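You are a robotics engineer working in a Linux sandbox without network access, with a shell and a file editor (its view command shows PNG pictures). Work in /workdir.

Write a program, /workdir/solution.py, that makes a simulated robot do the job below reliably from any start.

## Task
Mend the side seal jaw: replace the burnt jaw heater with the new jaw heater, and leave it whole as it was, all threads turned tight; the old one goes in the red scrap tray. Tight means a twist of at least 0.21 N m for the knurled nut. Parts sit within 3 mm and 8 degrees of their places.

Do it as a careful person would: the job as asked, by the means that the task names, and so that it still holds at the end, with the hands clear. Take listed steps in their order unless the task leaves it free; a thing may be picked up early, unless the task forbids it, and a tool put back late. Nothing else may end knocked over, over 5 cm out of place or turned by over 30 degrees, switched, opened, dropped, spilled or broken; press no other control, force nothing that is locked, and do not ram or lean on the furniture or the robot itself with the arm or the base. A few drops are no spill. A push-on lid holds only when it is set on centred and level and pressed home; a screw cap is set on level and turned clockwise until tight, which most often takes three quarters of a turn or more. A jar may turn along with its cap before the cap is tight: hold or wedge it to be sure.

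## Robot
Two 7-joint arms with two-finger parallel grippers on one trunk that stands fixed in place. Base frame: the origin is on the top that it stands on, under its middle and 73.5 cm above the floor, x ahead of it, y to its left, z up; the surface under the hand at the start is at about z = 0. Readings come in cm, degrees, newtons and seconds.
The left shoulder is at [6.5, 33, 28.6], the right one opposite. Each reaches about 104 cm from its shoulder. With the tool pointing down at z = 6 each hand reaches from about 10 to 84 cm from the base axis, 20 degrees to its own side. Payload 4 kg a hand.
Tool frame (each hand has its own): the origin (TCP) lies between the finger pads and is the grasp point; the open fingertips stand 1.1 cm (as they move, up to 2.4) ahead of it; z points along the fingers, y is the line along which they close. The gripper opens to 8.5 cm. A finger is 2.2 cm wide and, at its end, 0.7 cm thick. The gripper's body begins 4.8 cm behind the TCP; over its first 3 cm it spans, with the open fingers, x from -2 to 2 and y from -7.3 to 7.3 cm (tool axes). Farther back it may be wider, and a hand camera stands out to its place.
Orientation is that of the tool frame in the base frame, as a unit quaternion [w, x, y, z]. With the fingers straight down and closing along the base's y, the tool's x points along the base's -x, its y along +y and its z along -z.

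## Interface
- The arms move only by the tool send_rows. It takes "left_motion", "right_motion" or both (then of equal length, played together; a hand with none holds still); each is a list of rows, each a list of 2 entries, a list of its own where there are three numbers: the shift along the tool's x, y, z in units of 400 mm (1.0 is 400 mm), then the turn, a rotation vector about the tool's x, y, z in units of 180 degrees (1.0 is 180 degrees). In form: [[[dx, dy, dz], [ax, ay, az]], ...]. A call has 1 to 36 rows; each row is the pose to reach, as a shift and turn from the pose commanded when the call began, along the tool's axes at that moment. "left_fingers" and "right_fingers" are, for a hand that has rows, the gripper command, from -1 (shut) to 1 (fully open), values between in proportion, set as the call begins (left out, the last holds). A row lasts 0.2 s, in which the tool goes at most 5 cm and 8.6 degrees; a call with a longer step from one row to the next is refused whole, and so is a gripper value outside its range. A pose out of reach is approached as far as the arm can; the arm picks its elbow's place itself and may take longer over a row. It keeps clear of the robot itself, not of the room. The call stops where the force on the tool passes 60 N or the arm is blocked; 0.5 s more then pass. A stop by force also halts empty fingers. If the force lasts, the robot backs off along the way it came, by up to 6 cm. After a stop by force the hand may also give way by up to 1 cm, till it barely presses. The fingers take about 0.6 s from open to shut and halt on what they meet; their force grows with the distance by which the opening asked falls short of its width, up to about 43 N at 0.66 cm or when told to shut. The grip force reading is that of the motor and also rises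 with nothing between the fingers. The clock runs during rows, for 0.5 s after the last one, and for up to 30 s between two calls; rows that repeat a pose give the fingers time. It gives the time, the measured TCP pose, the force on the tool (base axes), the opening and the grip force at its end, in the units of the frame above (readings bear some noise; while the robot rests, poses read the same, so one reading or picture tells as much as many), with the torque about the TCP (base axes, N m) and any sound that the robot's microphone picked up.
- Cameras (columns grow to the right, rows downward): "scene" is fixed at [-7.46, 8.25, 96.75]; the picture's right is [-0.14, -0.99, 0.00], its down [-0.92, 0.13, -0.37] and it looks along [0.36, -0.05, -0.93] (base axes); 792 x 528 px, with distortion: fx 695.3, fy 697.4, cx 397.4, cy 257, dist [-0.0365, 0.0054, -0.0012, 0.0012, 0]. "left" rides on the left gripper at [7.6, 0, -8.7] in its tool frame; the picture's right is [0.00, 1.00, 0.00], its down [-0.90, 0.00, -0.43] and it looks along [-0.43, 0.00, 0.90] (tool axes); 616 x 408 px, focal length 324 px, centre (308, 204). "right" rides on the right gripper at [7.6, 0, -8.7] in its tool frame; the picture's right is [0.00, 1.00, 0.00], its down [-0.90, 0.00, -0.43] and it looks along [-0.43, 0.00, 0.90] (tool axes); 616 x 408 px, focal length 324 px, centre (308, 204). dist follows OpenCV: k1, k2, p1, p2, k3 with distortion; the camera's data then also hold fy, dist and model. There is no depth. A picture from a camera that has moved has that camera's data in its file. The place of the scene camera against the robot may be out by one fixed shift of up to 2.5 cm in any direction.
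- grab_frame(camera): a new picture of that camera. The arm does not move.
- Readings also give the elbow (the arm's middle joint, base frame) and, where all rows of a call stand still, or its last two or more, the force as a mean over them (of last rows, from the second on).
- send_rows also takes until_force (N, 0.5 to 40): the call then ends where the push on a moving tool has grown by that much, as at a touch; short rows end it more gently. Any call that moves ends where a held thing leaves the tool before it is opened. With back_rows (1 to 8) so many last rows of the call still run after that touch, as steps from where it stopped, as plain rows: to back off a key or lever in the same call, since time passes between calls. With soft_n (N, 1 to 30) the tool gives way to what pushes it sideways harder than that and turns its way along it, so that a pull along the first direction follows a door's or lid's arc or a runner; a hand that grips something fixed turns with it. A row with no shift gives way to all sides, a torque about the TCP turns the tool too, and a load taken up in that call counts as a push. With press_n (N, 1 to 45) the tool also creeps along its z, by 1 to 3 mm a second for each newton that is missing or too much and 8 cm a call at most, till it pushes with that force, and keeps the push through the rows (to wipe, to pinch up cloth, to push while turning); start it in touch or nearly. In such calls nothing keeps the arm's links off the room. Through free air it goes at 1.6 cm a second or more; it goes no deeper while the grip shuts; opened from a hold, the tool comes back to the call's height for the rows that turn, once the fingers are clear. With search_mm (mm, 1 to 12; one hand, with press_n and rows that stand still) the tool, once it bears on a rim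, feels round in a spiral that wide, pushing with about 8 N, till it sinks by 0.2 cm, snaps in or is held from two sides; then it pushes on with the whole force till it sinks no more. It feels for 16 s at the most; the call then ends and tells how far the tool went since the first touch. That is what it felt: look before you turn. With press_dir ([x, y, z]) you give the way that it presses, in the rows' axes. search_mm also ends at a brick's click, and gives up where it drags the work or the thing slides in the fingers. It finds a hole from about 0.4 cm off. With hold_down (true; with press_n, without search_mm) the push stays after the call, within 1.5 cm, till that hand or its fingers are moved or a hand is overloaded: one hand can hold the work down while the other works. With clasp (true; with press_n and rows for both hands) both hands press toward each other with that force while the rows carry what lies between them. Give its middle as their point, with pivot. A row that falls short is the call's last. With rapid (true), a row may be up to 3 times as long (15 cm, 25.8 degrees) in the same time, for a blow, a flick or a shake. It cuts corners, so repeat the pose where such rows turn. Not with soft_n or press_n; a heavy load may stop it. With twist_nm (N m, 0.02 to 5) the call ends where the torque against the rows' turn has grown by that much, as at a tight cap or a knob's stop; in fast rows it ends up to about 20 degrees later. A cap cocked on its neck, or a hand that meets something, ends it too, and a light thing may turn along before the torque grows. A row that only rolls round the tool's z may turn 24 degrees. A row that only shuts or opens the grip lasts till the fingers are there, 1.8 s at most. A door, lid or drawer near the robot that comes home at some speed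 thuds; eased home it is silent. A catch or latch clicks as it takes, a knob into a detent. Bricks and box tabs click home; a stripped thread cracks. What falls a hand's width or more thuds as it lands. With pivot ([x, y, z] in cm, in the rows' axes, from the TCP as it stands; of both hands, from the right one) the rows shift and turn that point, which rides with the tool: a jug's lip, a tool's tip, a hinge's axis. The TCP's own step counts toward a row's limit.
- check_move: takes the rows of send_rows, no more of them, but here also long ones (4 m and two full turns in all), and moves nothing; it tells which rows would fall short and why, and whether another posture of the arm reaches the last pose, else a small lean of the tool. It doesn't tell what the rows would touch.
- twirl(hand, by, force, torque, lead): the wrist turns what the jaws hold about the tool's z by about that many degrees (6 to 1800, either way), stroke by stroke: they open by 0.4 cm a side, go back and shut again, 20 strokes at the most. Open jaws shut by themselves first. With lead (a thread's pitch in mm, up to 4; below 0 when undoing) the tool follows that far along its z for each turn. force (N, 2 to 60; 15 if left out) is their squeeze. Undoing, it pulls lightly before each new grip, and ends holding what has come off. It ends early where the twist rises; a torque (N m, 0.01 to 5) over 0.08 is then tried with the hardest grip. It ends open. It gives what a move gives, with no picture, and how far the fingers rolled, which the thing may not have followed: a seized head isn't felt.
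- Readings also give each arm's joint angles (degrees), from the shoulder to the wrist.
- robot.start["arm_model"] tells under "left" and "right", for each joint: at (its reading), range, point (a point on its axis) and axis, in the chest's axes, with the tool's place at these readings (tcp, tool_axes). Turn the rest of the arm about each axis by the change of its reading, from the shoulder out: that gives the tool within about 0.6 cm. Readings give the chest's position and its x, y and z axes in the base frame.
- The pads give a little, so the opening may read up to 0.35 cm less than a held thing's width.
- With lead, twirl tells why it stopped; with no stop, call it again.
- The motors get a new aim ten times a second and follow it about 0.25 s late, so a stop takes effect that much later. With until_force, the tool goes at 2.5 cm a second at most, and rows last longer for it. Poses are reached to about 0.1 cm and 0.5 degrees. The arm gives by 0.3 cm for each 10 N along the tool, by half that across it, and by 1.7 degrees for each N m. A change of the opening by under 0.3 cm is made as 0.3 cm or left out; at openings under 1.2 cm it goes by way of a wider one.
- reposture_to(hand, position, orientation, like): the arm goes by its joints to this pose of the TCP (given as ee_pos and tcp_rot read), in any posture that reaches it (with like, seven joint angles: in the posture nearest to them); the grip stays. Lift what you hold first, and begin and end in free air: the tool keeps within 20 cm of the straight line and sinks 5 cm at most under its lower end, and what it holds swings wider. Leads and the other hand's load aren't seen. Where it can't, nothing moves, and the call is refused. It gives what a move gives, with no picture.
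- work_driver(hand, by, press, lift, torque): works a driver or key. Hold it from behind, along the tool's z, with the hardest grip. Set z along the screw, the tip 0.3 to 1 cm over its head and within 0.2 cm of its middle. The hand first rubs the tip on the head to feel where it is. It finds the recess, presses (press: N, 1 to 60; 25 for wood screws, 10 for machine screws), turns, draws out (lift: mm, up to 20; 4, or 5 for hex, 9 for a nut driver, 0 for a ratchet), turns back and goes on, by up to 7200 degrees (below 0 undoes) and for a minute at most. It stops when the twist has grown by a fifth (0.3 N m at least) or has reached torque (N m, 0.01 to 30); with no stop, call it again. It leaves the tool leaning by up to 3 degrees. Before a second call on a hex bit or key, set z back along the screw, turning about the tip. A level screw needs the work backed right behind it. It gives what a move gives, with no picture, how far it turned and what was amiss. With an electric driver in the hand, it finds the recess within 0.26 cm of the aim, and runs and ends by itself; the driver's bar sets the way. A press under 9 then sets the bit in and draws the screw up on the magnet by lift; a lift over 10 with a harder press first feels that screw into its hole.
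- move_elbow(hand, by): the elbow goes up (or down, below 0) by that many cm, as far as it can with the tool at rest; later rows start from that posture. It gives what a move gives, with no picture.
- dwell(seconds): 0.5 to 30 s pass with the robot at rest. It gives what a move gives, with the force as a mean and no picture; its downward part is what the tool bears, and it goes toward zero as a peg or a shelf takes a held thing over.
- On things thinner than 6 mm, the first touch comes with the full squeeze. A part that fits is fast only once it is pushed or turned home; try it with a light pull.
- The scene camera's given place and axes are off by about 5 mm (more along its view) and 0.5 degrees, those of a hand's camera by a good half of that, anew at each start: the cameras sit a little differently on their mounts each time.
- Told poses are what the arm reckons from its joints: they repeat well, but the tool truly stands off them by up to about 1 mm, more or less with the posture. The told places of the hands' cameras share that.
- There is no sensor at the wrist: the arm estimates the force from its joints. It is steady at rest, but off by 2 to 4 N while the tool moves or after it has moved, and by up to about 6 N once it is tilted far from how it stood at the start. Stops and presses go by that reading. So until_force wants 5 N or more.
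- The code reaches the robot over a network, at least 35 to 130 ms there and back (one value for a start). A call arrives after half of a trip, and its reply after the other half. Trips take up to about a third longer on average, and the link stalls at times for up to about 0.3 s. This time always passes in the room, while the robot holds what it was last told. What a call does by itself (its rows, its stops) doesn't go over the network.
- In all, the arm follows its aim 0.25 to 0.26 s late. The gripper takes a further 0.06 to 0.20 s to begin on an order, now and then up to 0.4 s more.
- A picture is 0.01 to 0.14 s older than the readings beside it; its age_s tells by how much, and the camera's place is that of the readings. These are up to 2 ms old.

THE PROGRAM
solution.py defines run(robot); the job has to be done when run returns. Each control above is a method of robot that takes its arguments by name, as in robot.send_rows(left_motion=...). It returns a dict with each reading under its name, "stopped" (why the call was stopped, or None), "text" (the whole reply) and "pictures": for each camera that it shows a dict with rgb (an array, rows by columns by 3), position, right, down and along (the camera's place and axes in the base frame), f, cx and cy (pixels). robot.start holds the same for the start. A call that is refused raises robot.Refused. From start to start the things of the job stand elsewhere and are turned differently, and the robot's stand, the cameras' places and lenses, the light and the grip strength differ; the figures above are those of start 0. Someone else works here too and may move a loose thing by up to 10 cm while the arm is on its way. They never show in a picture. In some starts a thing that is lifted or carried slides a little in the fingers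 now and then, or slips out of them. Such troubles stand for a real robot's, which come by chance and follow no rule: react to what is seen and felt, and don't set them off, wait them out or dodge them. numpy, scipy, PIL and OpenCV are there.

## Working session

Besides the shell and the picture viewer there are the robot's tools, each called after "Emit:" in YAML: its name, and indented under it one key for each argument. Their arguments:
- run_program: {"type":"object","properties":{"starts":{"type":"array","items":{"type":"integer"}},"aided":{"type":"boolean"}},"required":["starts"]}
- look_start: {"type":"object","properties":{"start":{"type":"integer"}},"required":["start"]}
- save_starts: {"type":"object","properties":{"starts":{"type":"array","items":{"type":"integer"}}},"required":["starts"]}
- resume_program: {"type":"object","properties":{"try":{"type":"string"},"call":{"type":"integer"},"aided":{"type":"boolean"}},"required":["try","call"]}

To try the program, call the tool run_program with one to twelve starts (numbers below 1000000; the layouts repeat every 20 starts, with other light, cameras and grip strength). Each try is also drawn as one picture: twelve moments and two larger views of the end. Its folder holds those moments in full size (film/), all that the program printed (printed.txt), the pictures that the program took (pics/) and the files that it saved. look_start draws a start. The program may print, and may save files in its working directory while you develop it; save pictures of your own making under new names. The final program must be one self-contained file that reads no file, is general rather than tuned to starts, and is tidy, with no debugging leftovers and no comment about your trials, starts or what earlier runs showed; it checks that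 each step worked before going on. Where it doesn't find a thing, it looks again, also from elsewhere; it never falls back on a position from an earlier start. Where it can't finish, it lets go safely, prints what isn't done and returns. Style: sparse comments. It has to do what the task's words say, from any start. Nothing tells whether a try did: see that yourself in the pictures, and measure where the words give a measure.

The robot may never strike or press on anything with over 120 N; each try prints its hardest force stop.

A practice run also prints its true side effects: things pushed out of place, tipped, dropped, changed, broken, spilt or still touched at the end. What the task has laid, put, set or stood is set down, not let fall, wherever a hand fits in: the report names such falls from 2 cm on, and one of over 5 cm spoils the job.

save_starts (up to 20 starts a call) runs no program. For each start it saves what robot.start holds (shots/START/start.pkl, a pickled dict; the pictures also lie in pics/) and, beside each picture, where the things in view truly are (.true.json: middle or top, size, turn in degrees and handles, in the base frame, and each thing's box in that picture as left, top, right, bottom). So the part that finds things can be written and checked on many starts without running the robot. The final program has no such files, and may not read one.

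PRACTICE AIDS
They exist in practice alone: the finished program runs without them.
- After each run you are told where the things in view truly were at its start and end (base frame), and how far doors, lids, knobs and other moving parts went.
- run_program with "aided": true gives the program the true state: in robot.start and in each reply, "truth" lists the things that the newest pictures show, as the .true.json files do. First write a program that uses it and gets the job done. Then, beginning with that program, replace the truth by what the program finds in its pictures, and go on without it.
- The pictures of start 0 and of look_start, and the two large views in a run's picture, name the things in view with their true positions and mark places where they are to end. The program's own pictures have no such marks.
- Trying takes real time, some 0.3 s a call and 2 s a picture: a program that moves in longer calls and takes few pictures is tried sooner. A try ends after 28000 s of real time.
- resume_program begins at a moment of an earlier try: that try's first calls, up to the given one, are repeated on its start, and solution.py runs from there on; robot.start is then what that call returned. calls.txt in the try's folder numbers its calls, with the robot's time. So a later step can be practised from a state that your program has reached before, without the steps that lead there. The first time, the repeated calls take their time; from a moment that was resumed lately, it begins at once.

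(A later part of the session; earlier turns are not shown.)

View /workdir/runs/030_start55/film.png

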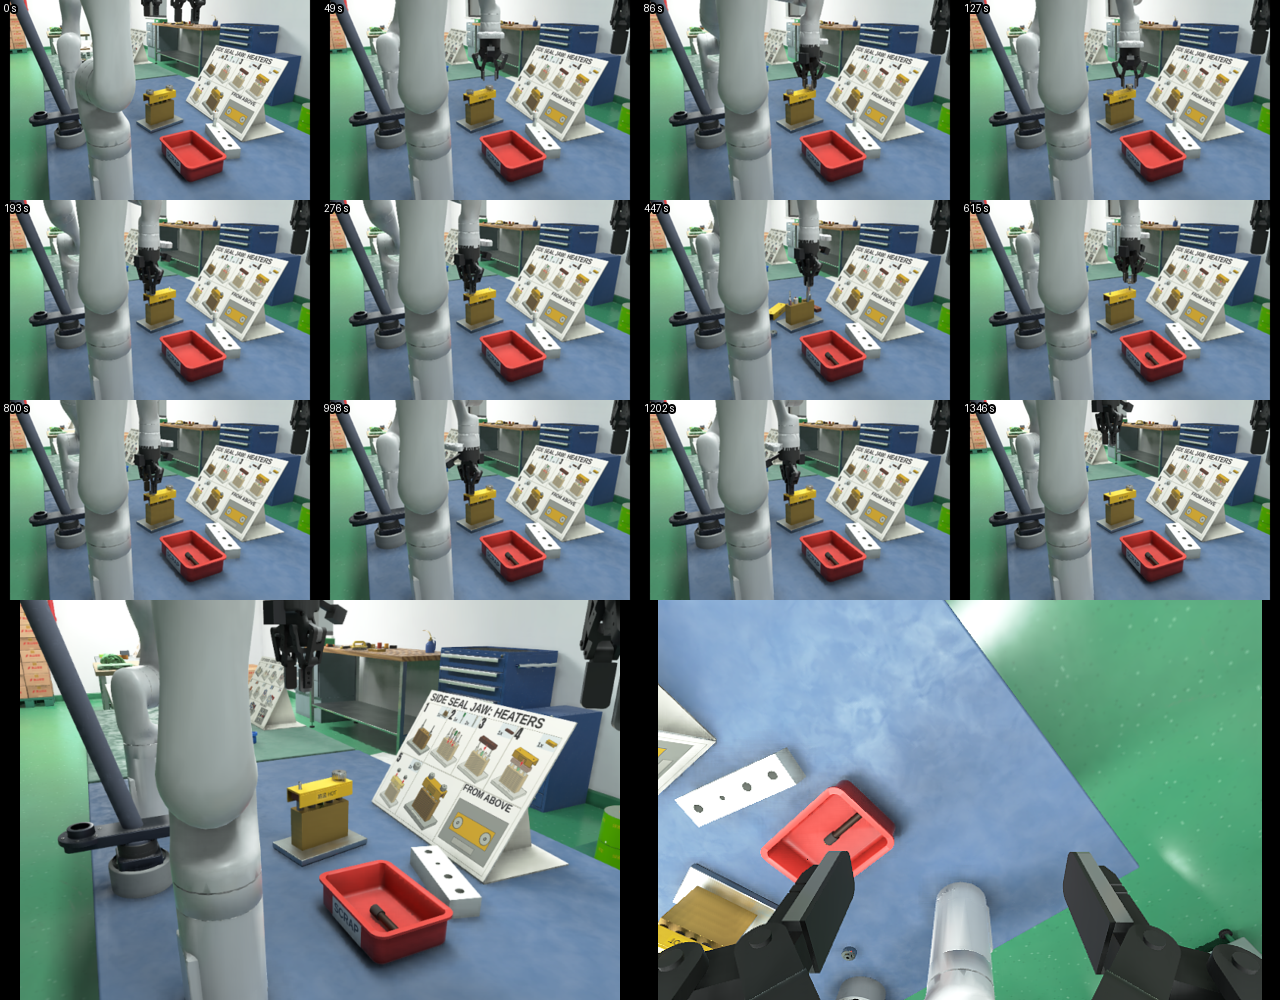

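```bash
cd /workdir && grep -n "MISS\|OOPS" runs/030_start58/log.txt | cut -c1-200; awk '/STEP fit the new/{f=1} f' runs/030_start58/log.txt | grep -v "^    \|File\|^$\|Traceback\|run_path" | grep -v "send_rows.*\]   $" | sed 's/ F\[[^]]*\] J\[[^]]*\]//' | cut -c1-165 | sed -n 38,190p
```

```text
1:MISS {'new heater': array([-0.39332316,  1.08064651,  0.        ]), np.str_('second nut'): array([-9.00000000e-01,  1.10218212e-16,  0.00000000e+00])}
217:OOPS the new heater does not go in call 210
252:OOPS the new heater slipped out of the fingers call 229
312:OOPS the new heater did not meet the table call 266
334:OOPS the new heater did not meet the table call 271
356:OOPS the new heater did not meet the table call 276
551:OOPS the new heater stays awkward call 424
747:OOPS the new heater stays awkward call 579
946:OOPS the new heater stays awkward call 737
957:OOPS it fails again and again call 737
  201 t456.1 send_rows l n5 [29.1, 30.37, 17.44] yp[-227.0, 0.0] g1.56 search_mm   
  202 t457.2 send_rows l n33 [29.02, 30.34, 17.44] yp[-227.0, -0.0] g1.56 until_force stopped in row 3 (left hand): the force on the tool changed by as much as was a
  203 t457.2 grab_frame l n [29.02, 30.34, 17.44] yp[-227.0, -0.0] g1.56   view 39
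hold new heater [29.08, 30.31, 13.11] u [-0.0, 0.0, 1.0] score 0.49 sup 0.59 err [0.08, -0.09, -0.09] tilt 3
insert True True 5.91 new heater [29.07, 30.3, 13.11] u [-0.0, 0.0, 1.0] score 0.00  err [0.07, -0.1, -0.09] tilt 3
  208 t463.1 grab_frame l n [36.98, 36.89, 11.72] yp[-227.0, -0.0] g1.56   view 40
hold new heater [37.04, 36.84, 7.49] u [-0.0, 0.01, 1.0] score 0.49 sup 0.54 err [0.14, -0.16, -0.01] tilt 3
  209 t467.9 send_rows l n21 [36.97, 36.84, 8.51] yp[-227.0, 0.0] g1.56 until_force stopped in row 19 (left hand): the force on the tool changed by as much as was as
OOPS the new heater does not go in call 210
  214 t474.8 grab_frame l n [36.95, 36.78, 16.53] yp[-128.0, 0.0] g5.55   view 41
sight new heater [41.24, 35.54, 4.3] u [-0.0, -0.0, 1.0] score 0.24 sup 0.18 err [2.04, 0.84, 3.6] tilt 88 BIG
  216 t477.5 grab_frame l n [37.06, 36.8, 16.33] yp[-73.0, -0.0] g8.53   view 42
  219 t481.7 grab_frame l n [36.93, 36.79, 21.1] yp[-173.0, -0.0] g8.53   view 43
  222 t486.4 grab_frame l n [36.98, 36.82, 16.25] yp[87.0, -0.0] g8.53   view 44
examine new heater [39.09, 34.78, 0.8] u [0.71, -0.7, 0.0] score 0.62 sup 0.58 err [-0.11, 0.08, 0.1] tilt 88
leaning new heater [39.14, 34.67, 0.59] u [0.72, -0.69, 0.11] score 0.62 sup 0.50 err [-0.06, -0.03, -0.11] tilt 88
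seen 50 True new heater [39.09, 34.78, 0.8] u [0.71, -0.7, 0.0] score 0.62  err [-0.11, 0.08, 0.1] tilt 88
  225 t504.2 send_rows l n7 [41.01, 32.95, 2.62] yp[-44.0, -0.0] g3.76 until_force   
  226 t504.2 grab_frame l n [41.01, 32.95, 2.62] yp[-44.0, -0.0] g3.76   view 45
shows new heater 0.50 new heater [39.18, 34.61, 0.8] u [0.72, -0.69, 0.0] score 0.52 sup 0.50 err [-0.02, -0.09, 0.1] tilt 88
  229 t507.8 send_rows l n18 [41.08, 32.73, 7.12] yp[-44.0, -0.0] g0.0 stopped in row 4 (left hand): the held thing left the tool; the commanded pose is now the meas
OOPS the new heater slipped out of the fingers call 229
  233 t512.9 grab_frame l n [39.15, 34.62, 24.02] yp[-77.0, 0.0] g8.53   view 46
  236 t517.3 grab_frame l n [39.24, 34.67, 23.97] yp[-177.0, 0.0] g8.53   view 47
  239 t521.7 grab_frame l n [39.13, 34.59, 24.02] yp[83.0, -0.0] g8.53   view 48
candidate new heater [38.99, 34.53, 0.8] u [0.74, -0.68, 0.0] score 0.63 sup 0.60 err [-0.01, -0.07, 0.1] tilt 88
  241 t524.5 grab_frame l n [39.07, 34.53, 12.78] yp[82.0, 0.0] g8.53   view 49
  245 t530.7 grab_frame l n [38.98, 34.42, 21.07] yp[-177.0, 0.0] g8.53   view 50
  249 t536.9 grab_frame l n [39.04, 34.57, 12.75] yp[-77.0, -0.0] g8.53   view 51
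examine new heater [38.92, 34.52, 0.79] u [0.74, -0.67, 0.0] score 0.55 sup 0.49 err [-0.08, -0.08, 0.09] tilt 88
leaning new heater [38.93, 34.57, 0.62] u [0.73, -0.68, 0.08] score 0.61 sup 0.61 err [-0.07, -0.03, -0.08] tilt 88
seen 61 True new heater [38.92, 34.52, 0.79] u [0.74, -0.67, 0.0] score 0.55  err [-0.08, -0.08, 0.09] tilt 88
  253 t550.9 grab_frame l n [38.86, 34.53, 10.92] yp[-222.0, -0.0] g5.52   view 52
sight new heater [39.11, 34.65, 0.79] u [0.69, -0.73, 0.0] score 0.52 sup 0.46 err [0.11, 0.05, 0.09] tilt 88
  257 t563.8 send_rows l n7 [40.65, 33.03, 2.62] yp[-47.0, -0.0] g3.84 until_force   
  258 t563.8 grab_frame l n [40.65, 33.03, 2.62] yp[-47.0, -0.0] g3.84   view 53
shows new heater 0.48 new heater [38.97, 34.56, 0.79] u [0.73, -0.68, 0.0] score 0.52 sup 0.48 err [-0.03, -0.04, 0.09] tilt 88
  265 t582.1 grab_frame l n [41.63, 52.07, 5.56] yp[73.0, 0.0] g1.56   view 54
hold new heater [40.95, 49.93, 2.54] u [0.3, 0.96, 0.0] score 0.60 sup 0.62 err [-0.05, 0.03, -1.16] tilt 87 BIG
  266 t586.0 send_rows l n14 [41.73, 52.11, 2.94] yp[73.0, 0.0] g1.56 until_force   
OOPS the new heater did not meet the table call 266
  270 t592.9 grab_frame l n [41.5, 57.71, 6.75] yp[-197.0, -0.0] g1.56   view 55
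hold new heater [43.49, 57.05, 1.95] u [-0.96, 0.3, -0.0] score 0.66 sup 0.66 err [-0.21, 0.05, -2.95] tilt 87 BIG
  271 t596.1 send_rows l n11 [41.62, 57.77, 4.72] yp[-197.0, 0.0] g1.56 until_force   
OOPS the new heater did not meet the table call 271
  275 t601.1 grab_frame l n [34.18, 61.83, 8.56] yp[-257.0, 0.0] g1.56   view 56
hold new heater [34.61, 59.89, 3.38] u [-0.23, 0.97, 0.0] score 0.63 sup 0.65 err [-0.09, 0.29, -3.32] tilt 87 BIG
  276 t605.9 send_rows l n18 [34.1, 61.7, 5.1] yp[-257.0, -0.0] g1.56 until_force   
OOPS the new heater did not meet the table call 276
  280 t611.1 grab_frame l n [29.67, 66.21, 8.99] yp[-167.0, -0.0] g1.56   view 57
hold new heater [31.93, 66.74, 6.97] u [-0.97, -0.22, -0.0] score 0.61 sup 0.61 err [0.03, 0.04, -0.13] tilt 87
  281 t619.2 send_rows l n36 [29.6, 66.29, 2.63] yp[-167.0, -0.0] g1.56 until_force stopped in row 35 (left hand): the force on the tool changed by as much as was as
  285 t623.3 grab_frame l n [31.82, 66.85, 12.54] yp[-228.0, 0.0] g8.53   view 58
  287 t627.0 grab_frame l n [31.91, 66.81, 12.68] yp[-127.0, 0.0] g8.53   view 59
  289 t630.6 grab_frame l n [31.86, 66.83, 12.61] yp[-28.0, -0.0] g8.53   view 60
examine new heater [31.93, 66.76, 0.8] u [-0.98, -0.2, 0.0] score 0.54 sup 0.47 err [0.03, -0.04, 0.1] tilt 88
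leaning new heater [31.86, 66.86, 0.52] u [-0.96, -0.24, 0.12] score 0.57 sup 0.51 err [-0.04, 0.06, -0.18] tilt 88
seen 60 True new heater [31.93, 66.76, 0.8] u [-0.98, -0.2, 0.0] score 0.54  err [0.03, -0.04, 0.1] tilt 88
  292 t641.3 send_rows l n8 [28.58, 66.05, 2.74] yp[12.0, 35.0] g3.76 until_force   
  293 t641.3 grab_frame l n [28.58, 66.05, 2.74] yp[12.0, 35.0] g3.76   view 61
shows new heater 0.50 new heater [31.98, 66.88, 0.8] u [-0.97, -0.22, 0.0] score 0.52 sup 0.50 err [0.08, 0.08, 0.1] tilt 88
  299 t650.9 move_elbow l n [33.94, 68.9, 11.5] yp[-18.0, -55.0] g1.59   
  301 t651.6 grab_frame l n [33.94, 68.89, 10.81] yp[-18.0, -55.0] g1.59   view 62
hold new heater [30.91, 69.89, 7.42] u [0.31, -0.1, 0.94] score 0.78 sup 0.83 err [-1.09, 0.29, 0.02] tilt 2 BIG
  303 t657.4 send_rows l n18 [33.84, 69.01, 8.11] yp[-18.0, -36.0] g1.56 until_force stopped in row 17 (left hand): the force on the tool changed by as much as was a
  307 t660.9 grab_frame l n [32.07, 69.62, 15.93] yp[-25.0, -0.0] g8.53   view 63
  309 t664.6 grab_frame l n [32.02, 69.6, 15.79] yp[-126.0, -0.0] g8.53   view 64
  311 t668.2 grab_frame l n [32.06, 69.62, 15.89] yp[-225.0, -0.0] g8.53   view 65
examine new heater [31.16, 69.92, 0.8] u [-0.94, 0.33, 0.0] score 0.61 sup 0.57 err [-0.04, -0.08, 0.1] tilt 88
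leaning new heater [31.16, 69.92, 0.78] u [-0.94, 0.33, 0.03] score 0.62 sup 0.56 err [-0.04, -0.08, 0.08] tilt 88
seen 53 True new heater [31.16, 69.92, 0.8] u [-0.94, 0.33, 0.0] score 0.61  err [-0.04, -0.08, 0.1] tilt 88
  319 t687.3 send_rows l n7 [27.92, 71.03, 2.79] yp[-19.0, 35.0] g3.84 until_force   
  320 t687.3 grab_frame l n [27.92, 71.03, 2.79] yp[-19.0, 35.0] g3.84   view 66
shows new heater 0.57 new heater [31.23, 69.92, 0.8] u [-0.94, 0.35, 0.0] score 0.58 sup 0.57 err [0.03, -0.08, 0.1] tilt 88
  327 t696.0 grab_frame l n [30.3, 70.79, 10.75] yp[-19.0, -56.0] g1.59   view 67
hold new heater [27.27, 71.86, 7.39] u [0.31, -0.11, 0.94] score 0.79 sup 0.84 err [-1.13, 0.26, 0.09] tilt 3 BIG
  329 t701.8 send_rows l n18 [30.26, 70.88, 8.14] yp[-19.0, -37.0] g1.59 until_force stopped in row 18 (left hand): the force on the tool changed by as much as was a
  333 t705.2 grab_frame l n [28.41, 71.62, 15.92] yp[-20.0, 0.0] g8.48   view 68
  336 t710.8 grab_frame l n [28.43, 71.48, 15.95] yp[-121.0, 0.0] g8.48   view 69
  339 t716.6 grab_frame l n [28.44, 71.49, 15.9] yp[-220.0, 0.0] g8.48   view 70
examine new heater [27.51, 71.57, 0.79] u [-0.96, 0.28, 0.0] score 0.60 sup 0.60 err [0.01, -0.03, 0.09] tilt 88
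leaning new heater [27.51, 71.56, 0.7] u [-0.96, 0.28, 0.05] score 0.61 sup 0.62 err [0.01, -0.04, -0.0] tilt 88
seen 53 True new heater [27.51, 71.57, 0.79] u [-0.96, 0.28, 0.0] score 0.60  err [0.01, -0.03, 0.09] tilt 88
  347 t735.9 send_rows l n7 [24.15, 72.49, 2.83] yp[-16.0, 35.0] g3.84 until_force   
  348 t735.9 grab_frame l n [24.15, 72.49, 2.83] yp[-16.0, 35.0] g3.84   view 71
shows new heater 0.51 new heater [27.61, 71.54, 0.79] u [-0.96, 0.29, 0.0] score 0.54 sup 0.51 err [0.11, -0.06, 0.09] tilt 88
  355 t748.2 grab_frame l n [28.06, 72.41, 10.92] yp[-16.0, -55.0] g1.59   view 72
hold new heater [24.98, 73.24, 7.48] u [0.32, -0.09, 0.94] score 0.77 sup 0.84 err [-1.12, 0.24, -0.02] tilt 2 BIG
  357 t754.3 send_rows l n18 [28.07, 72.5, 8.17] yp[-16.0, -36.0] g1.59 until_force stopped in row 18 (left hand): the force on the tool changed by as much as was as
  361 t757.5 grab_frame l n [26.29, 73.03, 15.82] yp[-16.0, 0.0] g8.53   view 73
  363 t761.6 grab_frame l n [24.92, 70.43, 15.88] yp[-117.0, -0.0] g8.53   view 74
  365 t765.5 grab_frame l n [26.25, 73.01, 15.87] yp[-217.0, -0.0] g8.53   view 75
examine new heater [25.46, 73.33, 0.8] u [-0.94, 0.33, 0.0] score 0.60 sup 0.54 err [-0.04, -0.07, 0.1] tilt 88
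leaning new heater [25.47, 73.33, 0.64] u [-0.94, 0.33, 0.1] score 0.61 sup 0.57 err [-0.03, -0.07, -0.06] tilt 88
seen 54 True new heater [25.46, 73.33, 0.8] u [-0.94, 0.33, 0.0] score 0.60  err [-0.04, -0.07, 0.1] tilt 88
  368 t779.1 send_rows l n7 [22.92, 74.3, 2.53] yp[-199.0, 0.0] g3.76 until_force   
  369 t779.1 grab_frame l n [22.92, 74.3, 2.53] yp[-199.0, 0.0] g3.76   view 76
shows new heater 0.42 new heater [25.4, 73.36, 0.79] u [-0.95, 0.33, 0.0] score 0.48 sup 0.42 err [-0.1, -0.04, 0.09] tilt 88
  374 t788.3 grab_frame l n [20.85, 72.78, 5.58] yp[-169.0, -0.0] g1.56   view 77
hold new heater [23.39, 73.37, 3.27] u [-0.97, -0.19, 0.15] score 0.68 sup 0.68 err [-0.11, 0.07, -0.43] tilt 88 BIG
  376 t793.7 send_rows l n18 [20.8, 72.76, 2.7] yp[-169.0, -9.0] g1.56 until_force stopped in row 16 (left hand): the force on the tool changed by as much as was ask
  380 t797.8 grab_frame l n [23.71, 73.28, 12.86] yp[-214.0, -0.0] g8.53   view 78
  382 t801.5 grab_frame l n [22.48, 70.55, 12.76] yp[-113.0, -0.0] g8.53   view 79
  385 t807.0 grab_frame l n [23.67, 73.41, 12.73] yp[-14.0, 0.0] g8.53   view 80
examine new heater [23.88, 73.28, 0.79] u [-0.98, -0.17, 0.0] score 0.53 sup 0.54 err [0.08, -0.02, 0.09] tilt 88
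leaning new heater [23.82, 73.24, 0.55] u [-0.98, -0.16, 0.1] score 0.55 sup 0.55 err [0.02, -0.06, -0.15] tilt 88
seen 61 True new heater [23.88, 73.28, 0.79] u [-0.98, -0.17, 0.0] score 0.53  err [0.08, -0.02, 0.09] tilt 88
  388 t817.8 send_rows l n8 [20.44, 72.66, 2.73] yp[10.0, 35.0] g3.76 until_force   
  389 t817.8 grab_frame l n [20.44, 72.66, 2.73] yp[10.0, 35.0] g3.76   view 81
shows new heater 0.46 new heater [23.87, 73.35, 0.79] u [-0.98, -0.19, 0.0] score 0.50 sup 0.46 err [0.07, 0.05, 0.09] tilt 88
  396 t825.9 grab_frame l n [24.29, 73.96, 10.79] yp[-20.0, -55.0] g1.59   view 82
hold new heater [21.35, 75.0, 7.4] u [0.3, -0.11, 0.95] score 0.78 sup 0.84 err [-1.05, 0.3, -0.0] tilt 2 BIG
  398 t831.5 send_rows l n17 [24.2, 74.05, 8.11] yp[-20.0, -37.0] g1.56 until_force stopped in row 17 (left hand): the force on the tool changed by as much as was as
  403 t838.0 grab_frame l n [22.4, 74.59, 15.84] yp[-11.0, 0.0] g8.48   view 83
  407 t844.1 grab_frame l n [22.39, 74.7, 21.08] yp[-112.0, -0.0] g8.48   view 84
  411 t850.4 grab_frame l n [22.36, 74.64, 15.87] yp[-211.0, -0.0] g8.48   view 85
examine new heater [21.53, 75.03, 0.79] u [-0.93, 0.35, 0.0] score 0.60 sup 0.54 err [0.03, -0.07, 0.09] tilt 88
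leaning new heater [21.52, 75.04, 0.7] u [-0.93, 0.35, 0.06] score 0.64 sup 0.59 err [0.02, -0.06, -0.0] tilt 88
seen 52 True new heater [21.53, 75.03, 0.79] u [-0.93, 0.35, 0.0] score 0.60  err [0.03, -0.07, 0.09] tilt 88
  415 t868.5 send_rows l n7 [21.58, 75.08, 2.58] yp[-21.0, -0.0] g3.4 until_force   
  416 t868.5 grab_frame l n [21.58, 75.08, 2.58] yp[-21.0, -0.0] g3.4   view 86
shows new heater 0.52 new heater [21.43, 75.17, 0.8] u [-0.94, 0.34, -0.0] score 0.47 sup 0.52 err [-0.07, 0.07, 0.1] tilt 88
  422 t883.9 grab_frame l n [21.93, 74.15, 5.65] yp[-231.0, 0.0] g1.16   view 87
hold new heater [21.95, 74.12, 3.99] u [0.64, -0.77, 0.0] score 0.58 sup 0.53 err [0.05, -0.08, 0.19] tilt 88
  423 t888.6 send_rows l n21 [21.9, 74.24, 2.61] yp[-231.0, 0.0] g1.16 until_force stopped in row 18 (left hand): the force on the tool changed by as much as was ask
OOPS the new heater stays awkward call 424
  428 t895.1 grab_frame l n [21.9, 74.24, 13.02] yp[-211.0, -0.0] g8.53   view 88
  432 t903.6 grab_frame l n [20.78, 71.41, 13.11] yp[-111.0, -0.0] g8.53   view 89
  436 t910.5 grab_frame l n [21.86, 74.16, 12.81] yp[-11.0, -0.0] g8.53   view 90
examine new heater [21.75, 74.35, 0.95] u [0.66, -0.75, -0.0] score 0.56 sup 0.57 err [-0.15, 0.05, 0.25] tilt 88 BIG
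leaning new heater [21.83, 74.36, 0.66] u [0.64, -0.76, 0.09] score 0.60 sup 0.70 err [-0.07, 0.06, -0.04] tilt 88
seen 61 True new heater [21.75, 74.35, 0.95] u [0.66, -0.75, -0.0] score 0.56  err [-0.15, 0.05, 0.25] tilt 88 BIG
  445 t930.4 send_rows l n8 [24.04, 71.75, 2.85] yp[-228.0, 35.0] g3.76 until_force   
  446 t930.4 grab_frame l n [24.04, 71.75, 2.85] yp[-228.0, 35.0] g3.76   view 91
shows new heater 0.55 new heater [21.97, 74.14, 0.95] u [0.65, -0.76, -0.0] score 0.55 sup 0.55 err [0.07, -0.16, 0.25] tilt 88 BIG
  456 t946.3 move_elbow l n [26.55, 72.87, 11.42] yp[-26.0, -52.0] g1.59   
  459 t948.0 grab_frame l n [26.61, 72.88, 10.74] yp[-19.0, -55.0] g1.59   view 92
hold new heater [23.46, 73.95, 7.08] u [0.3, -0.1, 0.95] score 0.77 sup 0.83 err [-1.04, 0.45, 0.08] tilt 2 BIG
  461 t953.8 send_rows l n18 [26.57, 72.87, 8.46] yp[-19.0, -36.0] g1.59 until_force stopped in row 17 (left hand): the force on the tool changed by as much as was a
  465 t957.1 grab_frame l n [24.66, 73.53, 15.87] yp[-15.0, -0.0] g8.48   view 93
  468 t962.1 grab_frame l n [23.38, 70.73, 15.94] yp[-115.0, 0.0] g8.48   view 94
  470 t965.8 grab_frame l n [24.64, 73.43, 15.88] yp[-215.0, -0.0] g8.48   view 95
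examine new heater [23.75, 73.7, 0.8] u [-0.92, 0.38, 0.0] score 0.59 sup 0.54 err [0.05, -0.1, 0.1] tilt 88
leaning new heater [23.77, 73.7, 0.81] u [-0.92, 0.38, 0.07] score 0.60 sup 0.50 err [0.07, -0.1, 0.11] tilt 88
seen 54 True new heater [23.75, 73.7, 0.8] u [-0.92, 0.38, 0.0] score 0.59  err [0.05, -0.1, 0.1] tilt 88
  474 t978.4 send_rows l n7 [21.29, 74.74, 2.59] yp[-202.0, -0.0] g3.8 until_force   
  475 t978.4 grab_frame l n [21.29, 74.74, 2.59] yp[-202.0, -0.0] g3.8   view 96
shows new heater 0.45 new heater [23.69, 73.77, 0.8] u [-0.93, 0.38, 0.0] score 0.50 sup 0.45 err [-0.01, -0.03, 0.1] tilt 88
  480 t987.7 grab_frame l n [19.16, 73.36, 5.64] yp[-173.0, -0.0] g1.56   view 97
hold new heater [21.67, 73.79, 3.35] u [-0.98, -0.13, 0.15] score 0.62 sup 0.59 err [-0.13, 0.09, -0.45] tilt 88 BIG
  482 t993.0 send_rows l n18 [19.32, 73.38, 2.64] yp[-172.0, -9.0] g1.56 until_force stopped in row 16 (left hand): the force on the tool changed by as much as was a
  487 t999.3 grab_frame l n [22.26, 73.71, 12.81] yp[-212.0, -0.0] g8.48   view 98
  490 t1004.7 grab_frame l n [21.06, 70.99, 12.72] yp[-111.0, -0.0] g8.48   view 99
```

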